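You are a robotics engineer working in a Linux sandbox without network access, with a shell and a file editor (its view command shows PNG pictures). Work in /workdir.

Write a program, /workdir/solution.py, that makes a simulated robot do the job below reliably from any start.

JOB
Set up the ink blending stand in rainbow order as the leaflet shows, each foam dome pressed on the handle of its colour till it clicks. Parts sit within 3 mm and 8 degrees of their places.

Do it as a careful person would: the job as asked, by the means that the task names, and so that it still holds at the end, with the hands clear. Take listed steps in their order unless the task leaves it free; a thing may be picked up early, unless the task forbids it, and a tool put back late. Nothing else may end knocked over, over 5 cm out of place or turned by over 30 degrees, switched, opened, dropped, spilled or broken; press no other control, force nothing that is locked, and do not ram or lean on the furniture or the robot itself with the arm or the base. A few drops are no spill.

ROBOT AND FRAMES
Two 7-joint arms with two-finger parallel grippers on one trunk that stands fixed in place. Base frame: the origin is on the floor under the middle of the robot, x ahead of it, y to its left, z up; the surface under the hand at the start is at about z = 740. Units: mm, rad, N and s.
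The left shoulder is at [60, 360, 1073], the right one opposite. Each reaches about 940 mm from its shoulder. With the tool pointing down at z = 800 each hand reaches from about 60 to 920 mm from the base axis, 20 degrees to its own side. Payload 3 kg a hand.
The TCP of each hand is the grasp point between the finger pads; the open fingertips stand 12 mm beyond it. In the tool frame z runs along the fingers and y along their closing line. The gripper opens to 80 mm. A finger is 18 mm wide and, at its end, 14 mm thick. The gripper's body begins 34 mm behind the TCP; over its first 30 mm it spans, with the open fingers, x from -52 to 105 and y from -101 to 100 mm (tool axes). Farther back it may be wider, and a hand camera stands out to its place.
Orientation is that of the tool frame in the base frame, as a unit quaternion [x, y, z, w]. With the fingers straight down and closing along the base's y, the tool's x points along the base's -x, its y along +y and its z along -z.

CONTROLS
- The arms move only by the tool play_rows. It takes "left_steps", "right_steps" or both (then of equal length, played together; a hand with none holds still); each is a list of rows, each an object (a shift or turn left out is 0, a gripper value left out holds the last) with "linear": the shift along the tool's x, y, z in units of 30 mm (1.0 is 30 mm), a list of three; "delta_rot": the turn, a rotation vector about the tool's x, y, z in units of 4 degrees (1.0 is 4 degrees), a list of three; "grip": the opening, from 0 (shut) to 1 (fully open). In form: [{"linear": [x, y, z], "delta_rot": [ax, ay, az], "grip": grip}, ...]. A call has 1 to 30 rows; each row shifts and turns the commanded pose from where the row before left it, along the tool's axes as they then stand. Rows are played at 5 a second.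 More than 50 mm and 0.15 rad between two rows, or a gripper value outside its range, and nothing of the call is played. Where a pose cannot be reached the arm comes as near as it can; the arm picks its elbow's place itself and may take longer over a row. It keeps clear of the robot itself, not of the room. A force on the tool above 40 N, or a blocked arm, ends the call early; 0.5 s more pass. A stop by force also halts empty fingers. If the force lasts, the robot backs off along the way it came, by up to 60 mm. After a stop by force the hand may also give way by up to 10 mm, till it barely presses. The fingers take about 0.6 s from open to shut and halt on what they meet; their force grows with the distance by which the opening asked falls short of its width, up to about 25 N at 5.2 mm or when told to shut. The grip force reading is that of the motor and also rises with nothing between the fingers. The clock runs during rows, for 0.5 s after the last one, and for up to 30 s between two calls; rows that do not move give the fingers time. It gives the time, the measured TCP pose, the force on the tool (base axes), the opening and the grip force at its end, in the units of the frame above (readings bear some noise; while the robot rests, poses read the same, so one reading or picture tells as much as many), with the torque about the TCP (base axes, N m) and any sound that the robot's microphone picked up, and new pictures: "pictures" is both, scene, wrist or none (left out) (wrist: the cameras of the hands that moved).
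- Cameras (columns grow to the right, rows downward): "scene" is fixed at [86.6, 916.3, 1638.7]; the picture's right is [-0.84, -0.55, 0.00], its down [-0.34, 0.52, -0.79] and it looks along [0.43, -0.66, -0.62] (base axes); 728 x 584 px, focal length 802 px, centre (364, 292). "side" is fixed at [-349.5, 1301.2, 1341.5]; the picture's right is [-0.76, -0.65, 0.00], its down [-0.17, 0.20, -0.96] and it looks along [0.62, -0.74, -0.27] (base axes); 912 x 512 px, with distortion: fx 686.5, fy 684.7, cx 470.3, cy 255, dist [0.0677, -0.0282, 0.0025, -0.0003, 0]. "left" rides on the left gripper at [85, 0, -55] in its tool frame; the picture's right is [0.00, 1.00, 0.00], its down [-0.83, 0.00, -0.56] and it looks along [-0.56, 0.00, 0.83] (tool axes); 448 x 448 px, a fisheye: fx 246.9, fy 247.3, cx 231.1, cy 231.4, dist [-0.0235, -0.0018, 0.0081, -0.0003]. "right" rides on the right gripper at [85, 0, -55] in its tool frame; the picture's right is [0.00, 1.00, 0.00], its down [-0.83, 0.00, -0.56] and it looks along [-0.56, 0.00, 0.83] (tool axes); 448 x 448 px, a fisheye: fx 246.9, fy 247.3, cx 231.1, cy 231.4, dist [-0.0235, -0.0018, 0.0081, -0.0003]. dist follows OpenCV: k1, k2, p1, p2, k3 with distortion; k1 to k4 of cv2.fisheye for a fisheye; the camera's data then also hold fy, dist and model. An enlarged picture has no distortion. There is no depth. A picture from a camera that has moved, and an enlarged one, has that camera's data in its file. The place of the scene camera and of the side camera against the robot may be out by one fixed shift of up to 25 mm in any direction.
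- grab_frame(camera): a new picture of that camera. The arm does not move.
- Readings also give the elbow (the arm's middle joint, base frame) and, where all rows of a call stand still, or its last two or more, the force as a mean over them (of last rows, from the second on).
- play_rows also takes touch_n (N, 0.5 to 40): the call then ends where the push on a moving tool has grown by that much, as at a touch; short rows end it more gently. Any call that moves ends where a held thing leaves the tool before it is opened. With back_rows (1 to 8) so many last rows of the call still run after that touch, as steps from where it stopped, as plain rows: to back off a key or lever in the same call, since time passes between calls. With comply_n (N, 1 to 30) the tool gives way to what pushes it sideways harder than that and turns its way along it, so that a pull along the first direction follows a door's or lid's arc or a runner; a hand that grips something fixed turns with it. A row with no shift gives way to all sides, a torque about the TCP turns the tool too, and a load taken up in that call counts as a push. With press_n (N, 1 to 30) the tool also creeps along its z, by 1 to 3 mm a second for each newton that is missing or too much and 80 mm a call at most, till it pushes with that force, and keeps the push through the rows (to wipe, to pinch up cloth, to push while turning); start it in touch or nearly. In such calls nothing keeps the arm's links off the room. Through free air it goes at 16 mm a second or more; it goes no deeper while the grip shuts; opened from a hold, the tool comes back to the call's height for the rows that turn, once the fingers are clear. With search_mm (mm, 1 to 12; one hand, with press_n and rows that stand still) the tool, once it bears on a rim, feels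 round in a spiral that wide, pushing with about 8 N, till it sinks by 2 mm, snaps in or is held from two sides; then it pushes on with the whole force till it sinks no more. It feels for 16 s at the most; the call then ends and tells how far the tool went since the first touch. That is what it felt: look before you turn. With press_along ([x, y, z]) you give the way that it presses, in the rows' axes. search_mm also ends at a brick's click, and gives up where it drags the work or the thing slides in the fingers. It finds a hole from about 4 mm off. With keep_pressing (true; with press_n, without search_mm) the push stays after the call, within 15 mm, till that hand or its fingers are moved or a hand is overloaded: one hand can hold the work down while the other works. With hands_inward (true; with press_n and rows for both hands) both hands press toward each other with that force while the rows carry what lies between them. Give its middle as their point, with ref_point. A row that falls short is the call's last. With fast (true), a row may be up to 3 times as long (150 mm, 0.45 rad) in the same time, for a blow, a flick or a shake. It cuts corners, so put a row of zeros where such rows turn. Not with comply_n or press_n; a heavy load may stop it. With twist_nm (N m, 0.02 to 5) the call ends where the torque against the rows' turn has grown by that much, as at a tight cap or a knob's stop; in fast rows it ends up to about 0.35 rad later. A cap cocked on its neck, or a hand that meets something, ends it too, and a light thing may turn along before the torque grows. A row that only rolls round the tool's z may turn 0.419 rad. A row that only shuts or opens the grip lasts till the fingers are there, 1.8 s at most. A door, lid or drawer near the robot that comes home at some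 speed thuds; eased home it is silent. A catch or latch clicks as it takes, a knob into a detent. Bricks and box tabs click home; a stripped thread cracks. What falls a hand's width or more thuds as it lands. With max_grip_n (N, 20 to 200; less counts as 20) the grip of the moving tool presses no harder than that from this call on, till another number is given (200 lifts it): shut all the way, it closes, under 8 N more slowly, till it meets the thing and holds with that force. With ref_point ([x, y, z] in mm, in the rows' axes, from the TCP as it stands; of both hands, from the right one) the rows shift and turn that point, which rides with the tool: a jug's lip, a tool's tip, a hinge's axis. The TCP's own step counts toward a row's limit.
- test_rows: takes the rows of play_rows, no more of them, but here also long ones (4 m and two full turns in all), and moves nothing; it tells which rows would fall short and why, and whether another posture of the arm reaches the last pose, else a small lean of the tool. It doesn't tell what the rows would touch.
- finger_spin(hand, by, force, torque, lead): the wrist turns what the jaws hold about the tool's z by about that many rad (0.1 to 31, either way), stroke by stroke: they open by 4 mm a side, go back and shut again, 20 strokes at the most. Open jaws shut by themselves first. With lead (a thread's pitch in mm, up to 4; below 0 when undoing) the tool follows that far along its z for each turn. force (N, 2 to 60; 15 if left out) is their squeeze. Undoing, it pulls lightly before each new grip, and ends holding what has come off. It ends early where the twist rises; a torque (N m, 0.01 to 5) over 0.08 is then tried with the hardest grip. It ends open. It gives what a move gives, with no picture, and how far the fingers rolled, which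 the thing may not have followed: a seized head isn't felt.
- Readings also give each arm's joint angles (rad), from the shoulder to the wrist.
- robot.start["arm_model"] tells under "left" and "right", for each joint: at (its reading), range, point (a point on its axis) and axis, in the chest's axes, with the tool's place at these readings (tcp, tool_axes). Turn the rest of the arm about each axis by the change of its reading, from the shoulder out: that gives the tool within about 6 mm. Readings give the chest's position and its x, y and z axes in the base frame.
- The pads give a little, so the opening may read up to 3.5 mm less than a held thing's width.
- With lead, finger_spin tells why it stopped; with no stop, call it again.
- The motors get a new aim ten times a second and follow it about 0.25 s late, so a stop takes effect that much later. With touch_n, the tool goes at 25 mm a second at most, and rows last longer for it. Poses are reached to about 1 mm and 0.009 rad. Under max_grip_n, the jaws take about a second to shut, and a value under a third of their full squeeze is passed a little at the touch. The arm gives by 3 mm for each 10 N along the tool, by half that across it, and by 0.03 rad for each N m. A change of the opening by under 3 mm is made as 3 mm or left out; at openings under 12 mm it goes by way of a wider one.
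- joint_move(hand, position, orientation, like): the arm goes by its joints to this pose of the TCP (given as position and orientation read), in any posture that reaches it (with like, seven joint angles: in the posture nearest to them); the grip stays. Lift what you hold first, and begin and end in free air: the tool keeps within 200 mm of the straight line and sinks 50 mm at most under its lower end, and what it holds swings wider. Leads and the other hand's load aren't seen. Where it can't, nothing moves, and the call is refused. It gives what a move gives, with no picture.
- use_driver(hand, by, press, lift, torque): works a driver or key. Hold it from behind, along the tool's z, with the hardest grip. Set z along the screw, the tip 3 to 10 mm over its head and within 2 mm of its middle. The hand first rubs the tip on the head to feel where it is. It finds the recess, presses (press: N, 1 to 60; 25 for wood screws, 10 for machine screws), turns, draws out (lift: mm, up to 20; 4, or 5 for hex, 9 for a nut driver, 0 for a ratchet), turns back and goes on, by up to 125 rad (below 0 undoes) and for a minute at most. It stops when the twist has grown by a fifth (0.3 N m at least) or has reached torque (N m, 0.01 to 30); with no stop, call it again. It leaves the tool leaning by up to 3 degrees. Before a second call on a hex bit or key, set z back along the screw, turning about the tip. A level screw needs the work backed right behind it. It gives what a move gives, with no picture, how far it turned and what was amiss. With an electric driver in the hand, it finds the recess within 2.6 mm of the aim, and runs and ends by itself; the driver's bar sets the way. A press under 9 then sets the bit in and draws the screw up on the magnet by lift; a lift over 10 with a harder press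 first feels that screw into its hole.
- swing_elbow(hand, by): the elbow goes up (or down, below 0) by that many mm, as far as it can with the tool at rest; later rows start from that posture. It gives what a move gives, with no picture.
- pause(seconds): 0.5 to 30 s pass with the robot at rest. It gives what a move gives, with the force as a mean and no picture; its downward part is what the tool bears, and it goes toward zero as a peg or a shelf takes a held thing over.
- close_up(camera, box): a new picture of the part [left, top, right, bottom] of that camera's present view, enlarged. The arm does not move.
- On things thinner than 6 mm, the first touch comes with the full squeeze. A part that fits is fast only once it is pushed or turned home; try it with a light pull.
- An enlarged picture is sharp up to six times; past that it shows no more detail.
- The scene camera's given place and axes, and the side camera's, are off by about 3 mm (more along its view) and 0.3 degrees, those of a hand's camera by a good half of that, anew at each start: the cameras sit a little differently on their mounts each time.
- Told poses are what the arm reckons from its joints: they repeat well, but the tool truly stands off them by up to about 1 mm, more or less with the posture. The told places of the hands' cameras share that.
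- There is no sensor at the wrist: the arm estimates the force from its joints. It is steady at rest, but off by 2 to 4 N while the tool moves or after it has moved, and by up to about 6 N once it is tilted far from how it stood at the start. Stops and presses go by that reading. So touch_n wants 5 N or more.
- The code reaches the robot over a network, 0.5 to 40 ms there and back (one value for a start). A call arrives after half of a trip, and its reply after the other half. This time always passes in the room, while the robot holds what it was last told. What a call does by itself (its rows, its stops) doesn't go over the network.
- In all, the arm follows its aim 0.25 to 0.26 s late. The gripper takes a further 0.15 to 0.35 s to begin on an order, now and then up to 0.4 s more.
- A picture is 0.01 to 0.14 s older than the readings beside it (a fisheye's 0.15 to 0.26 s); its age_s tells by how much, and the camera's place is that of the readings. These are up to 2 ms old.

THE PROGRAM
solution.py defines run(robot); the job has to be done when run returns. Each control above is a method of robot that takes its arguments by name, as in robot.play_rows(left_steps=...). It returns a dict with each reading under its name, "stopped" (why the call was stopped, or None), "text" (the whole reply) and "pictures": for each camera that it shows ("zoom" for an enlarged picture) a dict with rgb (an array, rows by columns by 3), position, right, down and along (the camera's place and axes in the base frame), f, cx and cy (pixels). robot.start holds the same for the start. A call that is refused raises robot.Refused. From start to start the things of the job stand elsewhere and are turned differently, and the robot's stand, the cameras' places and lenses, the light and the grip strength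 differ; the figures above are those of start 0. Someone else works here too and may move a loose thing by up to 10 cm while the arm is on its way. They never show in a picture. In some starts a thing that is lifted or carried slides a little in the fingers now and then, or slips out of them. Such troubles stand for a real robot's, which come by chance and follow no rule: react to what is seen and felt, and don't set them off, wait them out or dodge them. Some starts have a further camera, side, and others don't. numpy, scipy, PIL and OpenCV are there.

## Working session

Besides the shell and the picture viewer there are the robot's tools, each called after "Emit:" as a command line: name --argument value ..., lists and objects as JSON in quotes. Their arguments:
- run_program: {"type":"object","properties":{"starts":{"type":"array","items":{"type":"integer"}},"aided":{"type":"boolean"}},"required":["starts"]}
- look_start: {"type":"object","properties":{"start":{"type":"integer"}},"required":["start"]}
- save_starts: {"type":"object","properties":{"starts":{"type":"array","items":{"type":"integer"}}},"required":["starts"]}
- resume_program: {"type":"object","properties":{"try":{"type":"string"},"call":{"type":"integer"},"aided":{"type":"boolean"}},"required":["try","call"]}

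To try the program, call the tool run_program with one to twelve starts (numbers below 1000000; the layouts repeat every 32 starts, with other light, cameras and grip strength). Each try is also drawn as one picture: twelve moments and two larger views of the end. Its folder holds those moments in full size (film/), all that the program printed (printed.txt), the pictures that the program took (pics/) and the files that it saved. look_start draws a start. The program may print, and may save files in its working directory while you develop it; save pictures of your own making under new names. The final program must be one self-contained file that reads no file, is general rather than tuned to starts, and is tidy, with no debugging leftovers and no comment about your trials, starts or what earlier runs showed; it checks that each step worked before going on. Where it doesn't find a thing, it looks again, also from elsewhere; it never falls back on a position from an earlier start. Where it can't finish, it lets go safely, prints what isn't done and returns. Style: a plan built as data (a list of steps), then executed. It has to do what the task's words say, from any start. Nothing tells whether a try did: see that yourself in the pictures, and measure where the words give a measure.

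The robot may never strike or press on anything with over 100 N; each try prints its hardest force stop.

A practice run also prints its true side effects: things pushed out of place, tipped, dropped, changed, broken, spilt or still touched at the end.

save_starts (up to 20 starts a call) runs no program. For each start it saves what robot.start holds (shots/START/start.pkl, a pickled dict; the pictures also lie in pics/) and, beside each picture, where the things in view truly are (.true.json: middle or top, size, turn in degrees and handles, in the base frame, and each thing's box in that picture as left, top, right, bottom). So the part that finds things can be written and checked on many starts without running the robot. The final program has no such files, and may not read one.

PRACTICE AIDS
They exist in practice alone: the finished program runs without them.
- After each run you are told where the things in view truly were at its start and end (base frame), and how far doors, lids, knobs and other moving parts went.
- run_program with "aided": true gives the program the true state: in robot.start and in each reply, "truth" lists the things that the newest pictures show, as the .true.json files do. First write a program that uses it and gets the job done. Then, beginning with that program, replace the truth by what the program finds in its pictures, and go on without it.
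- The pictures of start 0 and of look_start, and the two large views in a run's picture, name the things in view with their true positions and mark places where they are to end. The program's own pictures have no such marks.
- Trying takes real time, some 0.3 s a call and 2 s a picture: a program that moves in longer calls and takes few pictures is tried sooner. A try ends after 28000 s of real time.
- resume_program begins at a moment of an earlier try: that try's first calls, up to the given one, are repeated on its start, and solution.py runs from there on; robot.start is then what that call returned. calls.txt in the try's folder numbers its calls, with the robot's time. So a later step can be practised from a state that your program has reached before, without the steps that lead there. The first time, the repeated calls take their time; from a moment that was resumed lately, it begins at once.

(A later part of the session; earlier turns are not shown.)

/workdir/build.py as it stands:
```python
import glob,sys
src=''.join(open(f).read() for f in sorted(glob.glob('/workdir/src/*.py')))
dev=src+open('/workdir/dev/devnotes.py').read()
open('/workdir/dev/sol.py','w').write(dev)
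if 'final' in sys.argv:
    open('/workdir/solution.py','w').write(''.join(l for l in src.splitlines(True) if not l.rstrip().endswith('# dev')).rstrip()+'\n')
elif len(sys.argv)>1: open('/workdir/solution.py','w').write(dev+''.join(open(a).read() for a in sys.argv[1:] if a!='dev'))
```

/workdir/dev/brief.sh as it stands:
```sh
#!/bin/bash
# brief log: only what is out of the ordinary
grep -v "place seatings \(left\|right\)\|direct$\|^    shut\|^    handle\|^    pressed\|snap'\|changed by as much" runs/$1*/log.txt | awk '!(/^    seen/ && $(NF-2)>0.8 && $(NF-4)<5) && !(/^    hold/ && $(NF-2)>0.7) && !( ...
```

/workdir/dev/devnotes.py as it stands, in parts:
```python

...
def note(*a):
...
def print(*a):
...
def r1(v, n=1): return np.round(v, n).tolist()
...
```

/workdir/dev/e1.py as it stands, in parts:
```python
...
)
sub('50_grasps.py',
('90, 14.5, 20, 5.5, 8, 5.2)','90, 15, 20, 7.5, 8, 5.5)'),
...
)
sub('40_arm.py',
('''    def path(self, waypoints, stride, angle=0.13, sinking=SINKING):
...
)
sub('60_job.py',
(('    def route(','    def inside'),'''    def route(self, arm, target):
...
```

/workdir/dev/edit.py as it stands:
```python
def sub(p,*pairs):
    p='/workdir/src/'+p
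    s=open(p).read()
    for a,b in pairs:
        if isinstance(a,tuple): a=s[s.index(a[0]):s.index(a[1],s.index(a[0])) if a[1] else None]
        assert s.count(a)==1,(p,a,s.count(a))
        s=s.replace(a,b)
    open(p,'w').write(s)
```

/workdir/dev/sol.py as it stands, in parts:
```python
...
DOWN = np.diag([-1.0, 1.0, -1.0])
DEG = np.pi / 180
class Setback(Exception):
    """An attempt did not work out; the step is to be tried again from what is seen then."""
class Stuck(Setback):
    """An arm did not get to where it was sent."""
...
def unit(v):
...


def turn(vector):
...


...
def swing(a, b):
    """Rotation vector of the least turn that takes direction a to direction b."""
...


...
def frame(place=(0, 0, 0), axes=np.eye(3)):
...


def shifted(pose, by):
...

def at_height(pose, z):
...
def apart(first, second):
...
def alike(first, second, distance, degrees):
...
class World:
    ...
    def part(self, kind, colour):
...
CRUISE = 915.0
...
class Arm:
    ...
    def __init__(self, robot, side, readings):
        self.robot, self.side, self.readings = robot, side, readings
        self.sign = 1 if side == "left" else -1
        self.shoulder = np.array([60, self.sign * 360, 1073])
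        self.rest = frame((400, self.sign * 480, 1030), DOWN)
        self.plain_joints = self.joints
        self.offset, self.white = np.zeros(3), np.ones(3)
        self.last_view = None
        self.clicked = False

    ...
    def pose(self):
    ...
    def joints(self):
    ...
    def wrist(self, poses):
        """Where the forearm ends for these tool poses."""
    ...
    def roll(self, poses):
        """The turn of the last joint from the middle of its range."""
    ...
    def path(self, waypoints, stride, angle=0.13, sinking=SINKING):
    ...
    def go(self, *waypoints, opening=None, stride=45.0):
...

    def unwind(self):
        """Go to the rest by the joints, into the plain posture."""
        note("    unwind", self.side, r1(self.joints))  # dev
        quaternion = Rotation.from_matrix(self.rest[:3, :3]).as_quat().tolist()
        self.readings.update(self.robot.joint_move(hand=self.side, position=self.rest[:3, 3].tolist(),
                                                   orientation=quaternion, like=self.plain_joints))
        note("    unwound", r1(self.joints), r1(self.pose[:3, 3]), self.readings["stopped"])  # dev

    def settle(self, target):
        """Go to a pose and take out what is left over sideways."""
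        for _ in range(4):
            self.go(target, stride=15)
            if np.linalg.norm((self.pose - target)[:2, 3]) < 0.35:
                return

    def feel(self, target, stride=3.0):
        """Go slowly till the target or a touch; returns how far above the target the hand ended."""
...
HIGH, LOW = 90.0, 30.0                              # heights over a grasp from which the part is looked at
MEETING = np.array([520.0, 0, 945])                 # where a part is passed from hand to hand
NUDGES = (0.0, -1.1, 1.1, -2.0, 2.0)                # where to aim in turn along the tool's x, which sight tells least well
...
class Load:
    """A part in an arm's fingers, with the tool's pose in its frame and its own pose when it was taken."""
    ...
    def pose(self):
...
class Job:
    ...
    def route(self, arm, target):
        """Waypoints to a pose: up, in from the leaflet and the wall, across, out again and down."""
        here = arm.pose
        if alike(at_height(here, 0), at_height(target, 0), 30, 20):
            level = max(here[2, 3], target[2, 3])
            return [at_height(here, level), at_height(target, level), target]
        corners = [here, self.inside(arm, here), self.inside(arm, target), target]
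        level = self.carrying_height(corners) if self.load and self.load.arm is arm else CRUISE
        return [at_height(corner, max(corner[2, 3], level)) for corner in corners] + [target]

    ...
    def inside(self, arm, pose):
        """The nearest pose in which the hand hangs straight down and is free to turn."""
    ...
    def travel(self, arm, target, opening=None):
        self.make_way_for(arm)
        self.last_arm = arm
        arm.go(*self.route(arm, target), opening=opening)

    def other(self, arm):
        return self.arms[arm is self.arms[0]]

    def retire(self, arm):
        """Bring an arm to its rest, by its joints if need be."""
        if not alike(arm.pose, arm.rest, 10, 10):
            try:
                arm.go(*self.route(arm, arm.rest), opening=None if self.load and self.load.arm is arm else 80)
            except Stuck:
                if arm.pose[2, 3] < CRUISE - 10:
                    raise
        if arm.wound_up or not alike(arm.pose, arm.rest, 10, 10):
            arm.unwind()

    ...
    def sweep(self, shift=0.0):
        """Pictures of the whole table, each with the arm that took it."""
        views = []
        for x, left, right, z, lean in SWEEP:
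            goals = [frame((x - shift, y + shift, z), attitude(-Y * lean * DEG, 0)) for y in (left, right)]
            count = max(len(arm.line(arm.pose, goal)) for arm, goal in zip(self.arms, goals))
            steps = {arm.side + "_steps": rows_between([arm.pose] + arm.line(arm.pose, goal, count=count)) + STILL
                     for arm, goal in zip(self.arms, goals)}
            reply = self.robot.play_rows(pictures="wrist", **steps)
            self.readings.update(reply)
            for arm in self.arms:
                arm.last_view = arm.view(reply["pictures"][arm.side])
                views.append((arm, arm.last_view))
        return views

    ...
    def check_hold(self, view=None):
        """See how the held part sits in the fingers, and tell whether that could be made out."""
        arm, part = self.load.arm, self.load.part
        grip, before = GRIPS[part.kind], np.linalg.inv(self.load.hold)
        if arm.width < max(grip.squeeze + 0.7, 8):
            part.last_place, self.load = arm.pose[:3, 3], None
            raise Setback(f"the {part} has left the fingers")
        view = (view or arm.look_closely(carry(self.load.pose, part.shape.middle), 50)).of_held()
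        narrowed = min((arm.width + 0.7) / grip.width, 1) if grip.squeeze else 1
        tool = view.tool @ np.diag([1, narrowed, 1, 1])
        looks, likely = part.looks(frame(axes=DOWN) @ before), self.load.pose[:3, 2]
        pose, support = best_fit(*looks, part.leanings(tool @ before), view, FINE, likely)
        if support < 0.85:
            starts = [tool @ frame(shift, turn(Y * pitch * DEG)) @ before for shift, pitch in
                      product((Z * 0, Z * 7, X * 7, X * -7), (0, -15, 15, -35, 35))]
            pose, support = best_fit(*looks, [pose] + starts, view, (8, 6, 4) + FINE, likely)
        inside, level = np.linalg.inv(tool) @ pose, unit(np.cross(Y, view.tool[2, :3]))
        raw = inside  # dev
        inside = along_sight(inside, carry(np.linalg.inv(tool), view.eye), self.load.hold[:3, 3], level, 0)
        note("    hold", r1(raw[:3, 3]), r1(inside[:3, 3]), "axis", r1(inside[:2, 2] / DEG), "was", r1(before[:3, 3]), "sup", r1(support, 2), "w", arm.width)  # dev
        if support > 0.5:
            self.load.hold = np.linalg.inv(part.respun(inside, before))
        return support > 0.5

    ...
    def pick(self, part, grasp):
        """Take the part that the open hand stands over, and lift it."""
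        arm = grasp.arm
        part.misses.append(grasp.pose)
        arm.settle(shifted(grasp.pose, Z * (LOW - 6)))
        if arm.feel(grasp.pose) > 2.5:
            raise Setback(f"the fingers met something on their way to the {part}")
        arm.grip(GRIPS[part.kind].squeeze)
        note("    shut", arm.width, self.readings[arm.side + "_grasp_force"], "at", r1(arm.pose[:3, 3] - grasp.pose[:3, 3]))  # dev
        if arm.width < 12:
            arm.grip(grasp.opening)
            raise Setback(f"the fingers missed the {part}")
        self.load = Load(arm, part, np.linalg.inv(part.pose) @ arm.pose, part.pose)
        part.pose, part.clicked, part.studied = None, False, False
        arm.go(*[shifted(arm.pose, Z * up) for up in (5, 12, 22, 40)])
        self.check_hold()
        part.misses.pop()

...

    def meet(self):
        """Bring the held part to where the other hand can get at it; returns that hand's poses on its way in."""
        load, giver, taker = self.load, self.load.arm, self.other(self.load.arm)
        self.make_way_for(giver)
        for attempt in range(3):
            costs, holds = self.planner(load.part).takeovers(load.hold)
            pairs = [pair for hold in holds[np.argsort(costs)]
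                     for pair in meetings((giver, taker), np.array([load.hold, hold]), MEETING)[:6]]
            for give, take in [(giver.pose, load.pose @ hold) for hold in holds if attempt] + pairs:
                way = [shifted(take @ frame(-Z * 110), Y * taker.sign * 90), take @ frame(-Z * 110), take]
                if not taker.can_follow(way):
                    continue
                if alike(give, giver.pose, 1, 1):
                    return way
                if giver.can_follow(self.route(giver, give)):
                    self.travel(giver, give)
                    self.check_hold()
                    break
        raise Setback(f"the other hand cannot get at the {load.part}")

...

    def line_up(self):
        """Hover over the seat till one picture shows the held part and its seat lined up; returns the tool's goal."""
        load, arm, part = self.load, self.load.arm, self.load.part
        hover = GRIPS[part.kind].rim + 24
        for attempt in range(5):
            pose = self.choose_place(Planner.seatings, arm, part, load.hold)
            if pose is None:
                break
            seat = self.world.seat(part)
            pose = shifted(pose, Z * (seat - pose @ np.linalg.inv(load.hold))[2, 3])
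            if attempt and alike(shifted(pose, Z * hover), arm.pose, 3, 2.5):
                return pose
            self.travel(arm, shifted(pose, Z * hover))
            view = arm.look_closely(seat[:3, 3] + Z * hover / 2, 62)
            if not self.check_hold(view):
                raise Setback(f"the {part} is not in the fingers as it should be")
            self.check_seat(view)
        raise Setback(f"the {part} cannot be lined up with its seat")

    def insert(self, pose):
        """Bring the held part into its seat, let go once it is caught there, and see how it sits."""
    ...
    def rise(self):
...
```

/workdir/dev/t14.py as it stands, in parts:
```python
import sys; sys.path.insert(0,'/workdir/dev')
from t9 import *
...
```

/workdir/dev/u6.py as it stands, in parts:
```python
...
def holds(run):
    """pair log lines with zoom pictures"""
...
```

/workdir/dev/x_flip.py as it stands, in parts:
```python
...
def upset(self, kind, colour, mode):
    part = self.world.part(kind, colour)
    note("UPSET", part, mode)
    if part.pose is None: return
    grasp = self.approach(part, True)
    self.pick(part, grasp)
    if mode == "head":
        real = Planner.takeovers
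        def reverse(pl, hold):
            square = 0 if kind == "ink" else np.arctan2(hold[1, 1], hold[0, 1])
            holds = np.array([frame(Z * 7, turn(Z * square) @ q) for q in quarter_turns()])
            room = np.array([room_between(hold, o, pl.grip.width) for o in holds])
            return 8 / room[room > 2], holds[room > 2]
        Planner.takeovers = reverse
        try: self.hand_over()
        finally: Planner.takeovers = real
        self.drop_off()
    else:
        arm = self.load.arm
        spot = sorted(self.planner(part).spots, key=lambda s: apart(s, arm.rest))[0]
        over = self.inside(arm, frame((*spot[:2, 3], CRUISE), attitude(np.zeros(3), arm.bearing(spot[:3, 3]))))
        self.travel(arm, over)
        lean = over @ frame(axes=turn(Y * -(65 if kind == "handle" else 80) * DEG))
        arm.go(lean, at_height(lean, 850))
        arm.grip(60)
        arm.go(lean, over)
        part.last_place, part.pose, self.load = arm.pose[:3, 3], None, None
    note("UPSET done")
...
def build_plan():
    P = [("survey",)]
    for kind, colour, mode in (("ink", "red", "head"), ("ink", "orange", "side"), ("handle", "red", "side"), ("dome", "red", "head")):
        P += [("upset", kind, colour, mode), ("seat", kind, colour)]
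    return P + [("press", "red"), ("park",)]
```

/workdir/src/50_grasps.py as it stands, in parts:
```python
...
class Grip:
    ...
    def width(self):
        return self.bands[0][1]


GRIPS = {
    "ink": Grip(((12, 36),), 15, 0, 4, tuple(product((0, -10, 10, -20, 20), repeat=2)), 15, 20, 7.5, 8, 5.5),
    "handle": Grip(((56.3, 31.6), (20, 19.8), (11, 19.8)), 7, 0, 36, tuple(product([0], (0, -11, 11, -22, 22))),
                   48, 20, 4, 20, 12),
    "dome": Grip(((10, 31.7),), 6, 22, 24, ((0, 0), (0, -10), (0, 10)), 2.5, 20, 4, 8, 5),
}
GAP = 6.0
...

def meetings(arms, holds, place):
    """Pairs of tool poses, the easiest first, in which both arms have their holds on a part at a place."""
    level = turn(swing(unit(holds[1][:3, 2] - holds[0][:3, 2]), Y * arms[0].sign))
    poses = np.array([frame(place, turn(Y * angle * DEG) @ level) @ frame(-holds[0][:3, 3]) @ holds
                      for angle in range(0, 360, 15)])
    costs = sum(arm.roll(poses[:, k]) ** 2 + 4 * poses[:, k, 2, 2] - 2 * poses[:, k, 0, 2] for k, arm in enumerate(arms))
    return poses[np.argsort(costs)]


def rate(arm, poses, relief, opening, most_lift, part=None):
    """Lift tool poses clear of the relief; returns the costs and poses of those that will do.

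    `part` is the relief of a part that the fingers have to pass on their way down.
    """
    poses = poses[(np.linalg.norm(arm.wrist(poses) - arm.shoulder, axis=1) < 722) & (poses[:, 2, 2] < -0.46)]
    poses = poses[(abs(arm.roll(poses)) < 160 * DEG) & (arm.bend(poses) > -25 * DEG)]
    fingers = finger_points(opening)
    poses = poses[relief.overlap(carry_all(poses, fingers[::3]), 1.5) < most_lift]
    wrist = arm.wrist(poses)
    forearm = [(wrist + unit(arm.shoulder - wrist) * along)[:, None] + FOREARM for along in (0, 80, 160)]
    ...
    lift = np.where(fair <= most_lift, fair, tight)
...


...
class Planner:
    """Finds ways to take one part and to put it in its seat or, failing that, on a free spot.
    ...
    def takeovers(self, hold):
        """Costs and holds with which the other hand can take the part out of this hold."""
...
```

View /workdir/pics/z.png

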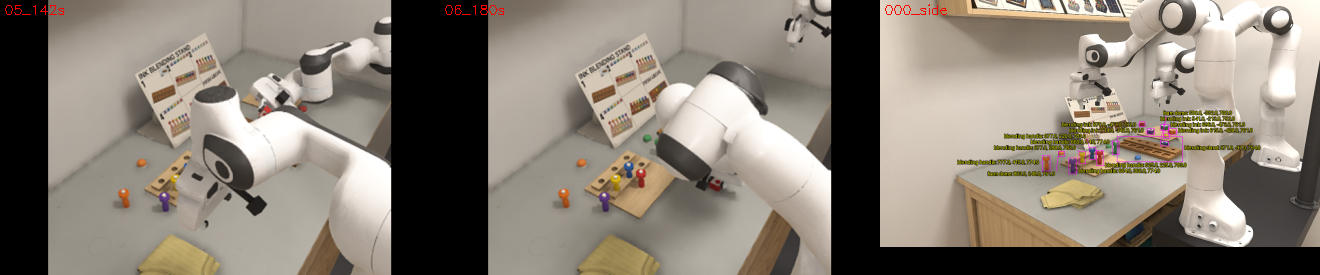

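```bash
cd /workdir && grep -l "leant on" runs/*/printed.txt; python3 - <<'EOF'
import sys,pickle; sys.path.insert(0,'dev')
import sol as S
print([int(pickle.load(open('dev/world%d.pkl'%s,'rb')).right_wall) for s in range(16)])
EOF
cat > /tmp/e.py <<'EOF'
import sys; sys.path.insert(0,'/workdir/dev')
from edit import sub
sub('40_arm.py',
('''STILL = ''','''PLAIN_JOINTS = (0.0, -0.3, 0.0, 2.5, 0.0, 1.0, -0.8)    # elbow up, with the tool down
INWARD_JOINTS = (0.5, 0.3, 0.0, 2.3, 1.8, 1.2, -1.2)    # elbow up, with the tool towards the other hand
STILL = '''),
('''        self.plain_joints = self.joints
''',''),
(('    def unwind(self)','    def settle'),'''    def swing_to(self, pose, joints=PLAIN_JOINTS):
        """Go through free air by the joints, into the posture nearest to these."""
        before = self.joints  # dev
        self.readings.update(self.robot.joint_move(
            hand=self.side, position=pose[:3, 3].tolist(), like=list(joints),
            orientation=Rotation.from_matrix(pose[:3, :3]).as_quat().tolist()))
        note("    swung", self.side, r1(before), r1(self.joints), r1(self.pose[:3, 3], 0), "elbow", r1(self.readings[self.side + "_elbow"], 0), "t", self.readings["time"])  # dev
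        if self.readings["stopped"]:
            raise Stuck(f"the {self.side} arm did not get there: {self.readings['stopped']}")

    def keep_elbow_up(self):
        """Raise an elbow that has strayed to the side, where there may be a wall."""
        sideways = unit(np.cross(Z, self.wrist(self.pose) - self.shoulder))
        if abs((self.readings[self.side + "_elbow"] - self.shoulder) @ sideways) > 90:
            before = (r1(self.readings[self.side + "_elbow"], 0), r1(self.joints), self.readings["time"], self.pose)  # dev
            self.readings.update(self.robot.swing_elbow(hand=self.side, by=200))
            note("    elbow", self.side, *before[:2], "->", r1(self.readings[self.side + "_elbow"], 0), r1(self.joints), r1(self.readings["time"] - before[2]), r1(apart(self.pose, before[3])), self.readings["stopped"])  # dev

'''))
sub('50_grasps.py',
(('def meetings','def rate('),'''def meetings(arms, holds, place):
    """Costs and pairs of tool poses with which both arms have their holds on a part at a place."""
    level = turn(swing(unit(holds[1][:3, 2] - holds[0][:3, 2]), Y * arms[0].sign))
    poses = np.array([frame(place, turn(Y * angle * DEG) @ level) @ frame(-holds[0][:3, 3]) @ holds
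                      for angle in range(0, 360, 15)])
    return [(sum((arm.roll(pose) - arm.sign * 70 * DEG) ** 2 + 8 * pose[2, 2] for arm, pose in zip(arms, pair)), pair)
            for pair in poses]


'''))
sub('60_job.py',
('MEETING = np.array([520.0, 0, 945]) ','MEETING = np.array([520.0, 0, 980]) '),
('''        arm.go(*self.route(arm, target), opening=opening)
''','''        arm.go(*self.route(arm, target), opening=opening)
        arm.keep_elbow_up()
'''),
('            arm.unwind()','            arm.swing_to(arm.rest)'),
(('    def meet(self)','    def line_up'),'''    def offer(self):
        """Hold the part out to the other hand; returns the pose in which that can take it."""
        load, giver, planner = self.load, self.load.arm, self.planner(self.load.part)
        arms, planned = (giver, self.other(giver)), load.hold
        pairs = [(cost + extra, pair) for extra, hold in zip(*planner.takeovers(planned))
                 for cost, pair in meetings(arms, np.array([planned, hold]), MEETING)]
        if pairs:
            give, take = min(pairs, key=lambda rated: rated[0])[1]
            self.travel(giver, self.inside(giver, shifted(give, Y * giver.sign * 60)))
            giver.swing_to(give, INWARD_JOINTS)
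            self.check_hold()
            if alike(planned, load.hold, 4, 12):
                load.hold = planned
            for hold in planner.takeovers(load.hold)[1]:
                if alike(load.pose @ hold, take, 40, 45):
                    return load.pose @ hold
        raise Setback(f"the other hand cannot get at the {load.part}")

    def hand_over(self):
        """Pass the held part to the other hand, which takes it the right way up."""
        load, giver, taker, grip = self.load, self.load.arm, self.other(self.load.arm), GRIPS[self.load.part.kind]
        take, opening = self.offer(), grip.width + 2 * GAP
        taker.swing_to(take @ frame(-Z * 130), INWARD_JOINTS)
        taker.go(take @ frame(-Z * 60), opening=opening)
        taker.feel(take @ frame(-Z * 30), stride=5)
        taker.feel(take)
        taken = apart(taker.pose, take) < 4
        if taken:
            taker.grip(grip.squeeze)
            taken = taker.width > grip.empty
        note("    taken", taken, r1(taker.pose[:3, 3] - take[:3, 3]), taker.width, giver.width, self.readings["left_wrist_force"], self.readings["right_wrist_force"], "sight", r1(giver.pose[:3, 2], 2), r1(take[:3, 2], 2))  # dev
        if taken:
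            self.load = Load(taker, load.part, np.linalg.inv(load.pose) @ taker.pose, load.source)
        free = giver if taken else taker
        free.grip(opening)
        free.go(*[free.pose @ frame(-Z * back) for back in (12, 35, 130)])
        self.rise()
        self.check_hold()
        if not taken:
            raise Setback(f"the other hand has missed the {load.part}")

'''),
('''        for arm in self.arms:
            if arm.pose[2, 3] < CRUISE - 5:
                arm.go(shifted(arm.pose, Z * 12), at_height(arm.pose, CRUISE))
''','''        """Bring the hands clear of the things, and upright if they have met, the empty one first."""
        for arm in sorted(self.arms, key=self.holds):
            if arm.pose[2, 3] < CRUISE - 5:
                arm.go(shifted(arm.pose, Z * 12), at_height(arm.pose, CRUISE))
            elif abs(arm.joints[4]) > 1 and arm.pose[2, 3] > CRUISE + 30:
                upright = frame(MEETING + Y * arm.sign * 60, DOWN)
                arm.swing_to(upright if self.holds(arm) else arm.rest)
'''),
('''    def retire(self, arm):''','''    def holds(self, arm):
        return self.load is not None and self.load.arm is arm

    def retire(self, arm):'''),
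('opening=None if self.load and self.load.arm is arm else 80','opening=None if self.holds(arm) else 80'),
('if self.load and self.load.arm is arm else CRUISE','if self.holds(arm) else CRUISE'),
('arm.width < max(grip.squeeze + 0.7, 8)','arm.width < grip.empty'),
('''        if arm.width < 12:
''','''        if arm.width < GRIPS[part.kind].empty:
'''))
sub('50_grasps.py',('''        return self.bands[0][1]
''','''        return self.bands[0][1]

    @property
    def empty(self):
        """The opening under which there is nothing between the fingers."""
        return max(self.squeeze + 0.7, 10)
'''))
s=open('/workdir/dev/x_flip.py').read()
s=s.replace("lean = over @ frame(axes=turn(Y * -(65 if kind == \"handle\" else 80) * DEG))\n        arm.go(lean, at_height(lean, 850))","lean = over @ frame(axes=turn(Y * (50 if kind == \"handle\" else 62) * DEG))\n        arm.go(lean, at_height(lean, 830))")
s=s.replace("spot = sorted(self.planner(part).spots, key=lambda s: apart(s, arm.rest))[0]","spot = sorted(self.planner(part).spots, key=lambda s: -apart(s, frame(arm.shoulder)))[0]")
s=s.replace('("dome", "red", "head")):','("dome", "red", "head"), ("dome", "orange", "side")):')
s=s.replace('P += [("upset", kind, colour, mode), ("seat", kind, colour)]','P += [("seat", "handle", colour)] * (kind == "dome") + [("upset", kind, colour, mode), ("seat", kind, colour)]')
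open('/workdir/dev/x_flip.py','w').write(s)
s=open('/workdir/dev/devnotes.py').read()
s=s.replace("def r1(","    if arm.side == 'right' and reply['right_elbow'][1] < -540: note('    elbow out', r1(reply['right_elbow'], 0), r1(arm.joints))\ndef r1(")
open('/workdir/dev/devnotes.py','w').write(s)
EOF
python3 /tmp/e.py && python3 build.py dev/x_flip.py && python3 -m pyflakes solution.py 2>/dev/null; python3 - <<'EOF'
import sys; sys.path.insert(0,'/workdir/dev')
from t14 import *
def hold(z, pitch, spin, back=3): return S.frame(axes=S.turn(S.Z*spin*S.DEG))@S.frame(S.Z*z,S.turn(S.Y*pitch*S.DEG)@S.DOWN)@S.frame(-S.Z*back)
W=load(0)
for kind,h in (('ink',hold(12,180,0)),('ink',hold(12,-114,0,9)),('handle',hold(20,-90,0)),('handle',hold(20,-78,0)),('dome',hold(10,-120,0))):
  for A in (arms,arms[::-1]):
    pl=S.Planner(W,arms,W.part(kind,'red'))
    pairs=[(c+e,p) for e,o in zip(*pl.takeovers(h)) for c,p in S.meetings(A,np.array([h,o]),S.MEETING)]
    c,p=min(pairs,key=lambda r:r[0]); print(kind,len(pairs),round(c,1),[(a.side,int(a.roll(q)/S.DEG),q[:3,2].round(1).tolist(),'cam',q[:3,0].round(1).tolist()) for a,q in zip(A,p)])
EOF
```

```text
runs/017_start0/printed.txt
[-728, -828, -780, -732, -876, -728, -732, -932, -732, -828, -828, -828, -780, -828, -732, -780]
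ink 48 2.1 [('left', 23, [0.0, -1.0, -0.0], 'cam', [-0.5, -0.0, -0.9]), ('right', -111, [-0.0, 1.0, 0.0], 'cam', [-0.9, -0.0, 0.5])]
ink 48 2.1 [('right', -23, [0.0, 1.0, -0.0], 'cam', [-0.5, 0.0, -0.9]), ('left', 111, [-0.0, -1.0, 0.0], 'cam', [-0.9, 0.0, 0.5])]
ink 48 -6.0 [('left', -5, [-0.0, -0.8, -0.5], 'cam', [-0.0, 0.5, -0.8]), ('right', -83, [-0.0, 0.8, -0.5], 'cam', [-1.0, -0.0, 0.1])]
ink 48 -6.0 [('right', 5, [-0.0, 0.8, -0.5], 'cam', [-0.0, -0.5, -0.8]), ('left', 83, [-0.0, -0.8, -0.5], 'cam', [-1.0, 0.0, 0.1])]
handle 48 -7.3 [('left', 0, [-0.2, -0.7, -0.7], 'cam', [-0.2, 0.7, -0.7]), ('right', 3, [-0.2, 0.7, -0.7], 'cam', [-0.2, -0.7, -0.7])]
handle 48 -7.3 [('right', 0, [-0.2, 0.7, -0.7], 'cam', [-0.2, -0.7, -0.7]), ('left', -3, [-0.2, -0.7, -0.7], 'cam', [-0.2, 0.7, -0.7])]
handle 48 -8.2 [('left', -4, [-0.1, -0.6, -0.8], 'cam', [-0.1, 0.8, -0.6]), ('right', 7, [-0.1, 0.6, -0.8], 'cam', [-0.1, -0.8, -0.6])]
handle 48 -8.2 [('right', 4, [-0.1, 0.6, -0.8], 'cam', [-0.1, -0.8, -0.6]), ('left', -7, [-0.1, -0.6, -0.8], 'cam', [-0.1, 0.8, -0.6])]
dome 48 -2.5 [('left', 1, [-0.1, -0.9, -0.5], 'cam', [-0.2, 0.5, -0.8]), ('right', -91, [-0.1, 0.9, -0.5], 'cam', [-1.0, 0.0, 0.3])]
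dome 48 -2.5 [('right', -1, [-0.1, 0.9, -0.5], 'cam', [-0.2, -0.5, -0.8]), ('left', 91, [-0.1, -0.9, -0.5], 'cam', [-1.0, 0.0, 0.3])]
```

```bash
cd /workdir && python3 - <<'EOF'
import sys; sys.path.insert(0,'dev')
from edit import sub
sub('60_job.py',('elif abs(arm.joints[4]) > 1 and arm.pose[2, 3] > CRUISE + 30:','elif arm.pose[1, 2] * arm.sign < -0.3 and arm.pose[2, 3] > CRUISE + 30:'))
EOF
python3 build.py dev/x_flip.py && python3 -c "import solution"
```

```text
(no output)
```

Emit:
run_program --starts '[0,3,5,6]'

```text
start 0: the program ran to its end; ended at 624 s after 403 calls; force stops 0; side effects: none; picture: runs/018_start0/film.png
truly, at the start (base frame, mm): blending stand middle [571.0, -97.0, 754.0], turned 179.0 degrees; blending ink middle [870.0, -477.0, 752.0], turned -58.0 degrees; blending handle middle [625.0, 225.0, 783.0], turned -137.0 degrees; blending ink middle [615.0, -428.0, 761.0], turned -30.0 degrees; blending handle middle [777.0, 415.0, 774.0], turned 91.0 degrees; blending ink middle [536.0, -543.0, 752.0], turned -32.0 degrees; blending handle middle [677.0, 288.0, 783.0], turned -90.0 degrees; blending ink middle [696.0, -473.0, 761.0], turned 165.0 degrees; blending handle middle [669.0, 54.0, 774.0], turned -89.0 degrees; blending ink middle [541.0, -213.0, 752.0], turned -135.0 degrees; blending handle middle [677.0, 220.0, 783.0], turned -90.0 degrees; blending ink middle [714.0, -342.0, 761.0], turned 18.0 degrees; blending handle middle [664.0, 360.0, 774.0], turned -112.0 degrees; foam dome middle [525.0, -364.0, 751.0], turned 83.0 degrees; foam dome middle [863.0, 249.0, 751.0], turned 28.0 degrees; foam dome middle [600.0, -332.0, 760.0], turned -90.0 degrees
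truly, at the end (base frame, mm): blending stand middle [571.0, -100.0, 754.0], turned 178.0 degrees; blending ink middle [702.0, -70.0, 762.0], turned -92.0 degrees; blending handle middle [700.0, -137.0, 782.0], turned -156.0 degrees; blending ink middle [649.0, -68.0, 762.0], turned -2.0 degrees; blending handle middle [648.0, -136.0, 782.0], turned 69.0 degrees; blending ink middle [536.0, -543.0, 752.0], turned -32.0 degrees; blending handle middle [677.0, 288.0, 783.0], turned -90.0 degrees; blending ink middle [696.0, -473.0, 761.0], turned 165.0 degrees; blending handle middle [669.0, 54.0, 774.0], turned -89.0 degrees; blending ink middle [541.0, -213.0, 752.0], turned -135.0 degrees; blending handle middle [677.0, 220.0, 783.0], turned -90.0 degrees; blending ink middle [714.0, -342.0, 761.0], turned 18.0 degrees; blending handle middle [664.0, 360.0, 774.0], turned -112.0 degrees; foam dome middle [700.0, -137.0, 822.0], turned 74.0 degrees; foam dome middle [648.0, -137.0, 823.0], turned 11.0 degrees; foam dome middle [600.0, -332.0, 760.0], turned -90.0 degrees
Not done: yellow ink, green ink, blue ink, purple ink, yellow handle, green handle, blue handle, purple handle, orange dome, yellow dome, green dome, blue dome, purple dome

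start 3: the program ran to its end; ended at 802 s after 541 calls; force stops 0; side effects: none; picture: runs/018_start3/film.png
truly, at the start (base frame, mm): blending stand middle [625.0, -90.0, 754.0], turned -90.0 degrees; blending ink middle [740.0, -483.0, 761.0], turned -83.0 degrees; blending handle middle [677.0, 152.0, 783.0], turned -90.0 degrees; blending ink middle [650.0, -458.0, 761.0], turned 101.0 degrees; blending handle middle [511.0, 26.0, 774.0], turned 18.0 degrees; blending ink middle [867.0, -338.0, 752.0], turned 40.0 degrees; blending handle middle [677.0, 288.0, 783.0], turned -90.0 degrees; blending ink middle [673.0, -328.0, 761.0], turned -97.0 degrees; blending handle middle [959.0, 272.0, 774.0], turned 139.0 degrees; blending ink middle [509.0, -202.0, 752.0], turned -11.0 degrees; blending handle middle [620.0, 159.0, 783.0], turned -62.0 degrees; blending ink middle [609.0, -388.0, 761.0], turned 35.0 degrees; blending handle middle [481.0, 322.0, 774.0], turned 49.0 degrees; foam dome middle [526.0, -384.0, 751.0], turned 150.0 degrees; foam dome middle [756.0, 26.0, 751.0], turned 16.0 degrees; foam dome middle [548.0, -294.0, 758.0], turned 131.0 degrees
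truly, at the end (base frame, mm): blending stand middle [628.0, -89.0, 754.0], turned -91.0 degrees; blending ink middle [595.0, 41.0, 762.0], turned 89.0 degrees; blending handle middle [663.0, 40.0, 782.0], turned -44.0 degrees; blending ink middle [594.0, -11.0, 762.0], turned 89.0 degrees; blending handle middle [663.0, -12.0, 782.0], turned 7.0 degrees; blending ink middle [867.0, -338.0, 752.0], turned 40.0 degrees; blending handle middle [677.0, 288.0, 783.0], turned -90.0 degrees; blending ink middle [673.0, -328.0, 761.0], turned -97.0 degrees; blending handle middle [959.0, 272.0, 774.0], turned 139.0 degrees; blending ink middle [509.0, -204.0, 752.0], turned -14.0 degrees; blending handle middle [620.0, 159.0, 783.0], turned -62.0 degrees; blending ink middle [609.0, -388.0, 761.0], turned 35.0 degrees; blending handle middle [481.0, 322.0, 774.0], turned 49.0 degrees; foam dome middle [663.0, 40.0, 822.0], turned -58.0 degrees; foam dome middle [663.0, -12.0, 823.0], turned -76.0 degrees; foam dome middle [548.0, -294.0, 758.0], turned 131.0 degrees
Not done: yellow ink, green ink, blue ink, purple ink, yellow handle, green handle, blue handle, purple handle, orange dome, yellow dome, green dome, blue dome, purple dome

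start 5: the program ran to its end; ended at 653 s after 420 calls; force stops 0; side effects: none; picture: runs/018_start5/film.png
truly, at the start (base frame, mm): blending stand middle [585.0, -117.0, 754.0], turned -27.0 degrees; blending ink middle [654.0, -565.0, 752.0], turned 17.0 degrees; blending handle middle [704.0, 147.0, 783.0], turned 135.0 degrees; blending ink middle [673.0, -472.0, 761.0], turned -90.0 degrees; blending handle middle [597.0, 161.0, 783.0], turned -37.0 degrees; blending ink middle [767.0, -473.0, 761.0], turned -149.0 degrees; blending handle middle [677.0, 288.0, 783.0], turned -90.0 degrees; blending ink middle [673.0, -328.0, 761.0], turned -97.0 degrees; blending handle middle [844.0, 174.0, 774.0], turned 120.0 degrees; blending ink middle [734.0, -388.0, 761.0], turned -106.0 degrees; blending handle middle [677.0, 220.0, 783.0], turned -90.0 degrees; blending ink middle [673.0, -400.0, 761.0], turned -92.0 degrees; blending handle middle [932.0, 171.0, 774.0], turned -56.0 degrees; foam dome middle [575.0, -454.0, 760.0], turned -117.0 degrees; foam dome middle [609.0, 71.0, 751.0], turned 98.0 degrees; foam dome middle [590.0, -295.0, 760.0], turned 10.0 degrees
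truly, at the end (base frame, mm): blending stand middle [586.0, -114.0, 754.0], turned -28.0 degrees; blending ink middle [455.0, -83.0, 762.0], turned -28.0 degrees; blending handle middle [487.0, -24.0, 782.0], turned 124.0 degrees; blending ink middle [501.0, -109.0, 762.0], turned -118.0 degrees; blending handle middle [533.0, -47.0, 782.0], turned -52.0 degrees; blending ink middle [767.0, -473.0, 761.0], turned -149.0 degrees; blending handle middle [677.0, 288.0, 783.0], turned -90.0 degrees; blending ink middle [673.0, -328.0, 761.0], turned -97.0 degrees; blending handle middle [844.0, 174.0, 774.0], turned 120.0 degrees; blending ink middle [734.0, -388.0, 761.0], turned -106.0 degrees; blending handle middle [677.0, 220.0, 783.0], turned -90.0 degrees; blending ink middle [673.0, -400.0, 761.0], turned -92.0 degrees; blending handle middle [932.0, 171.0, 774.0], turned -56.0 degrees; foam dome middle [487.0, -24.0, 822.0], turned 88.0 degrees; foam dome middle [533.0, -47.0, 823.0], turned 53.0 degrees; foam dome middle [590.0, -295.0, 760.0], turned 10.0 degrees
Not done: yellow ink, green ink, blue ink, purple ink, yellow handle, green handle, blue handle, purple handle, orange dome, yellow dome, green dome, blue dome, purple dome

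start 6: the program ran to its end; ended at 729 s after 450 calls; force stops 0; side effects: none; picture: runs/018_start6/film.png
truly, at the start (base frame, mm): blending stand middle [623.0, -102.0, 754.0], turned 12.0 degrees; blending ink middle [839.0, -500.0, 757.0], turned 85.0 degrees; blending handle middle [741.0, 173.0, 783.0], turned -85.0 degrees; blending ink middle [723.0, -472.0, 761.0], turned -90.0 degrees; blending handle middle [694.0, 387.0, 754.0], turned -28.0 degrees; blending ink middle [699.0, -586.0, 752.0], turned -18.0 degrees; blending handle middle [729.0, 308.0, 783.0], turned -85.0 degrees; blending ink middle [697.0, -312.0, 761.0], turned -132.0 degrees; blending handle middle [858.0, 346.0, 754.0], turned 131.0 degrees; blending ink middle [549.0, -511.0, 752.0], turned 113.0 degrees; blending handle middle [735.0, 240.0, 783.0], turned -85.0 degrees; blending ink middle [722.0, -378.0, 761.0], turned -47.0 degrees; blending handle middle [827.0, 261.0, 783.0], turned -148.0 degrees; foam dome middle [592.0, -432.0, 756.0], turned -97.0 degrees; foam dome middle [798.0, 44.0, 751.0], turned -139.0 degrees; foam dome middle [630.0, -338.0, 760.0], turned 58.0 degrees
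truly, at the end (base frame, mm): blending stand middle [623.0, -101.0, 754.0], turned 12.0 degrees; blending ink middle [503.0, -162.0, 762.0], turned -168.0 degrees; blending handle middle [489.0, -96.0, 782.0], turned -93.0 degrees; blending ink middle [554.0, -151.0, 762.0], turned -168.0 degrees; blending handle middle [539.0, -84.0, 782.0], turned -89.0 degrees; blending ink middle [699.0, -586.0, 752.0], turned -18.0 degrees; blending handle middle [729.0, 308.0, 783.0], turned -85.0 degrees; blending ink middle [697.0, -312.0, 761.0], turned -132.0 degrees; blending handle middle [858.0, 346.0, 754.0], turned 131.0 degrees; blending ink middle [549.0, -511.0, 752.0], turned 113.0 degrees; blending handle middle [735.0, 240.0, 783.0], turned -85.0 degrees; blending ink middle [722.0, -378.0, 761.0], turned -47.0 degrees; blending handle middle [827.0, 261.0, 783.0], turned -148.0 degrees; foam dome middle [489.0, -96.0, 822.0], turned 64.0 degrees; foam dome middle [539.0, -84.0, 823.0], turned -158.0 degrees; foam dome middle [630.0, -338.0, 760.0], turned 58.0 degrees
Not done: yellow ink, green ink, blue ink, purple ink, yellow handle, green handle, blue handle, purple handle, orange dome, yellow dome, green dome, blue dome, purple dome
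```

```bash
cd /workdir; for s in 3 6; do echo "== $s"; dev/brief.sh 018_start$s 150 | grep -v "swung\|^ elbow [lr]\|^ grasp\|UPSET done\|^ place" ; done; grep -c "elbow out" runs/018*/log.txt; grep -h "leant" runs/018*/log.txt | head -3
```

```text
== 3
UPSET red ink head
 taken True [-0.0, 0.1, 0.1] 35.5 35.3 [1.5, -1.7, -0.7] [-2.1, -3.1, -2.1] sight [-0.03, 1.0, -0.08] [-0.04, -1.0, -0.08]
red ink t 78.6 q3 [-0.2, 0.1]
 studied red ink [448.0, 133.0, 749.0] 3 sup [0.82] ([447.7, 132.2, 751.8], [-0.12, 0.01, -0.99])
 seen red ink [449.7, 132.0, 762.6] tilt 174.2 sup 1.0 moved 1.3
 seen red ink [448.6, 131.5, 762.0] tilt 179.4 sup 1.0 moved 1.3
 taken True [-0.0, -0.4, 0.0] 35.3 36.0 [4.9, -3.1, -3.8] [-4.3, -3.2, 3.2] sight [0.02, -1.0, -0.02] [0.01, 1.0, -0.01]
 stand [2.8, -0.8, 3.6] sup 0.99
UPSET orange ink side
 stuck right [449.0, 155.2, 915.3] for [448.0, 156.0, 830.0] [0.9, 1.2, -0.0, 0.5, 0.0, 2.1, -0.0]
Setback: the right arm did not get there: out of reach
orange ink t 204.2 q3 [0.1, -0.3]
UPSET red handle side
red handle t 263.7 q3 [0.6, -0.4]
 studied red handle [533.0, -166.0, 754.0] 3 sup [0.93] ([532.2, -165.3, 754.9], [-0.69, 0.72, 0.11])
 seen red handle [554.8, -189.9, 750.5] tilt 82.8 sup 0.99 moved 1.0
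 seen red handle [554.9, -190.0, 750.1] tilt 82.6 sup 0.97 moved 0.4
red handle t 331.4 q3 [0.0, 0.6]
UPSET red dome head
 seen red dome [516.2, -396.9, 742.8] tilt 21.5 sup 0.0 moved 16.2
 studied red dome [489.0, -316.0, 752.0] 3 sup [1.0, 0.19] ([488.7, -316.2, 752.6], [-0.01, -0.01, 1.0])
 taken True [-0.1, 0.1, 0.5] 25.5 26.9 [1.6, -1.9, 1.3] [-2.5, -2.9, -3.7] sight [-0.01, 1.0, 0.0] [-0.01, -1.0, 0.0]
 hold [-1.5, -0.4, -7.1] [-0.5, -0.4, -7.8] axis [-1.2, -1.8] was [-0.3, 1.2, -6.6] sup 0.51 w 24.9
red dome t 463.0 q3 [-0.2, 0.1]
 studied red dome [444.0, 140.0, 765.0] 3 sup [0.77, 0.92] ([447.8, 135.3, 750.7], [0.11, -0.26, -0.96])
 seen red dome [447.4, 137.7, 764.1] tilt 163.5 sup 1.0 moved 2.5
 seen red dome [447.3, 137.6, 763.7] tilt 163.5 sup 0.89 moved 0.5
 hold [-3.3, 0.7, -6.8] [-3.3, 0.7, -6.8] axis [17.7, -0.1] was [-3.3, 0.7, -6.8] sup 0.0 w 25.0
 hold [5.2, 0.4, -9.9] [3.1, 0.4, -8.5] axis [0.9, -2.9] was [-3.3, 0.7, -6.8] sup 0.6 w 25.0
 taken True [1.7, -0.0, -0.9] 25.5 27.8 [6.3, -3.7, -1.8] [-6.2, -2.6, 3.8] sight [0.11, 0.99, -0.11] [-0.06, -0.99, 0.14]
 stand [-1.4, -0.4, -3.4] sup 0.93
orange handle t 559.3 q3 [-0.3, 0.1]
 stand [2.6, 0.0, 2.0] sup 0.95
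UPSET orange dome side
 stuck right [422.6, 226.5, 914.9] for [424.0, 228.0, 830.0] [0.9, 1.2, 0.4, 0.5, -0.3, 2.0, 0.1]
Setback: the right arm did not get there: out of reach
orange dome t 637.3 q3 [-0.7, 0.5]
Setback: the orange dome cannot be lined up with its seat
orange dome t 679.6 q3 [-0.7, 0.5]
Setback: the orange dome cannot be lined up with its seat
orange dome t 719.1 q3 [-0.7, 0.5]
Setback: the orange dome cannot be lined up with its seat
orange dome t 757.3 q3 [-0.7, 0.4]
Not done: yellow ink, green ink, blue ink, purple ink, yellow handle, green handle, blue handle, purple handle, orange dome, yellow dome, green dome, 
== 6
UPSET red ink head
 seen red ink [834.8, -500.5, 745.2] tilt 20.5 sup 1.0 moved 2.4
 seen red ink [849.4, -497.4, 745.8] tilt 20.6 sup 0.09 moved 14.9
 studied red ink [898.0, -535.0, 752.0] 3 sup [0.99] ([898.4, -534.4, 751.7], [-0.0, -0.0, 1.0])
 taken True [-0.7, 0.0, -0.2] 36.1 35.1 [-0.5, 0.1, 2.4] [1.5, -0.8, -1.8] sight [0.1, 0.98, -0.16] [0.11, -0.98, -0.16]
red ink t 101.8 q3 [-0.1, 0.1]
 studied red ink [352.0, -61.0, 752.0] 3 sup [0.94] ([352.1, -61.6, 752.2], [0.0, -0.02, -1.0])
 seen red ink [352.0, -62.3, 765.3] tilt 175.4 sup 1.0 moved 1.4
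 seen red ink [352.0, -60.9, 765.2] tilt 178.8 sup 1.0 moved 1.5
 taken True [0.9, -0.4, 0.6] 35.2 36.0 [-1.3, 1.0, 2.8] [2.4, 0.8, -0.2] sight [0.01, -1.0, -0.01] [0.01, 1.0, -0.01]
Setback: it found no way there; nothing moved
Setback: it found no way there; nothing moved
Setback: it found no way there; nothing moved
Setback: it found no way there; nothing moved
Setback: it found no way there; nothing moved
Setback: it found no way there; nothing moved
red ink t 174.2 q3 [0.1, 0.4]
 ! t 180.8 {'heard': 'thud'} [0.9, 0.0, -1.0]
 studied red ink [668.0, -12.0, 765.0] 3 sup [0.85] ([654.8, -11.9, 758.2], [0.12, -0.99, 0.0])
 seen red ink [652.2, 1.3, 759.0] tilt 88.7 sup 1.0 moved 1.9
 seen red ink [652.7, 1.5, 758.2] tilt 87.9 sup 1.0 moved 1.0
 taken True [0.4, -0.1, -0.5] 35.4 35.4 [-1.2, 0.9, 3.0] [1.2, 0.6, 0.0] sight [-0.12, -0.87, -0.48] [-0.13, 0.87, -0.47]
UPSET orange ink side
 stuck right [518.3, 34.2, 915.1] for [520.0, 36.0, 830.0] [0.8, 1.3, -0.3, 0.4, 0.2, 2.4, -0.1]
Setback: the right arm did not get there: out of reach
orange ink t 327.0 q3 [0.1, -0.5]
UPSET red handle side
 stuck left [374.4, -202.4, 914.8] for [376.0, -204.0, 830.0] [1.0, 1.3, 0.4, 0.4, -0.3, 2.2, 0.1]
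Setback: the left arm did not get there: out of reach
red handle t 396.0 q3 [0.6, -0.8]
UPSET red dome head
 seen red dome [598.9, -434.6, 748.6] tilt 39.2 sup 1.0 moved 5.1
 seen red dome [595.5, -432.5, 746.3] tilt 21.0 sup 1.0 moved 4.6
 seen red dome [595.7, -433.1, 746.1] tilt 21.1 sup 1.0 moved 0.6
 taken True [-0.0, -0.4, 0.0] 25.7 25.7 [-0.9, -0.9, 1.9] [2.4, 0.7, -1.8] sight [-0.03, 1.0, -0.08] [-0.02, -1.0, -0.08]
 hold [1.1, -1.2, -4.2] [0.6, -1.3, -3.9] axis [-2.5, -2.0] was [0.1, 0.3, -7.7] sup 0.56 w 24.6
red dome t 487.0 q3 [-0.2, 0.1]
 studied red dome [488.0, 40.0, 765.0] 3 sup [0.87, 1.0] ([492.2, 38.2, 752.3], [0.27, -0.1, -0.96])
 seen red dome [488.2, 39.9, 764.9] tilt 162.1 sup 1.0 moved 1.9
 seen red dome [488.3, 39.7, 764.3] tilt 162.9 sup 0.93 moved 0.6
 hold [4.4, -0.3, -7.2] [3.5, -0.3, -6.6] axis [-17.7, 0.0] was [3.0, -0.8, -7.0] sup 0.65 w 24.6
 hold [7.8, -0.3, -8.3] [5.0, -0.3, -6.4] axis [-31.4, -9.0] was [3.5, -0.3, -6.6] sup 0.63 w 24.4
 taken True [-0.2, -0.6, -0.3] 26.4 26.3 [-0.3, -0.9, 2.4] [1.4, -0.8, -0.7] sight [-0.07, -0.99, -0.14] [-0.02, 0.9, -0.44]
orange handle t 571.3 q3 [0.1, -0.4]
 seen orange handle [699.7, 353.9, 750.0] tilt 83.5 sup 0.99 moved 2.0
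 seen orange handle [700.2, 354.4, 749.7] tilt 82.9 sup 1.0 moved 0.8
orange handle t 616.6 q3 [0.3, -0.7]
UPSET orange dome side
 stuck left [478.0, -273.0, 916.1] for [478.9, -274.1, 830.0] [0.9, 1.2, 0.1, 0.5, -0.1, 1.7, 0.0]
Setback: the left arm did not get there: out of reach
orange dome t 697.5 q3 [0.1, -0.7]
Not done: yellow ink, green ink, blue ink, purple ink, yellow handle, green handle, blue handle, purple handle, orange dome, yellow dome, green dome, 
runs/018_start0/log.txt:0
runs/018_start3/log.txt:0
runs/018_start5/log.txt:0
runs/018_start6/log.txt:0
```

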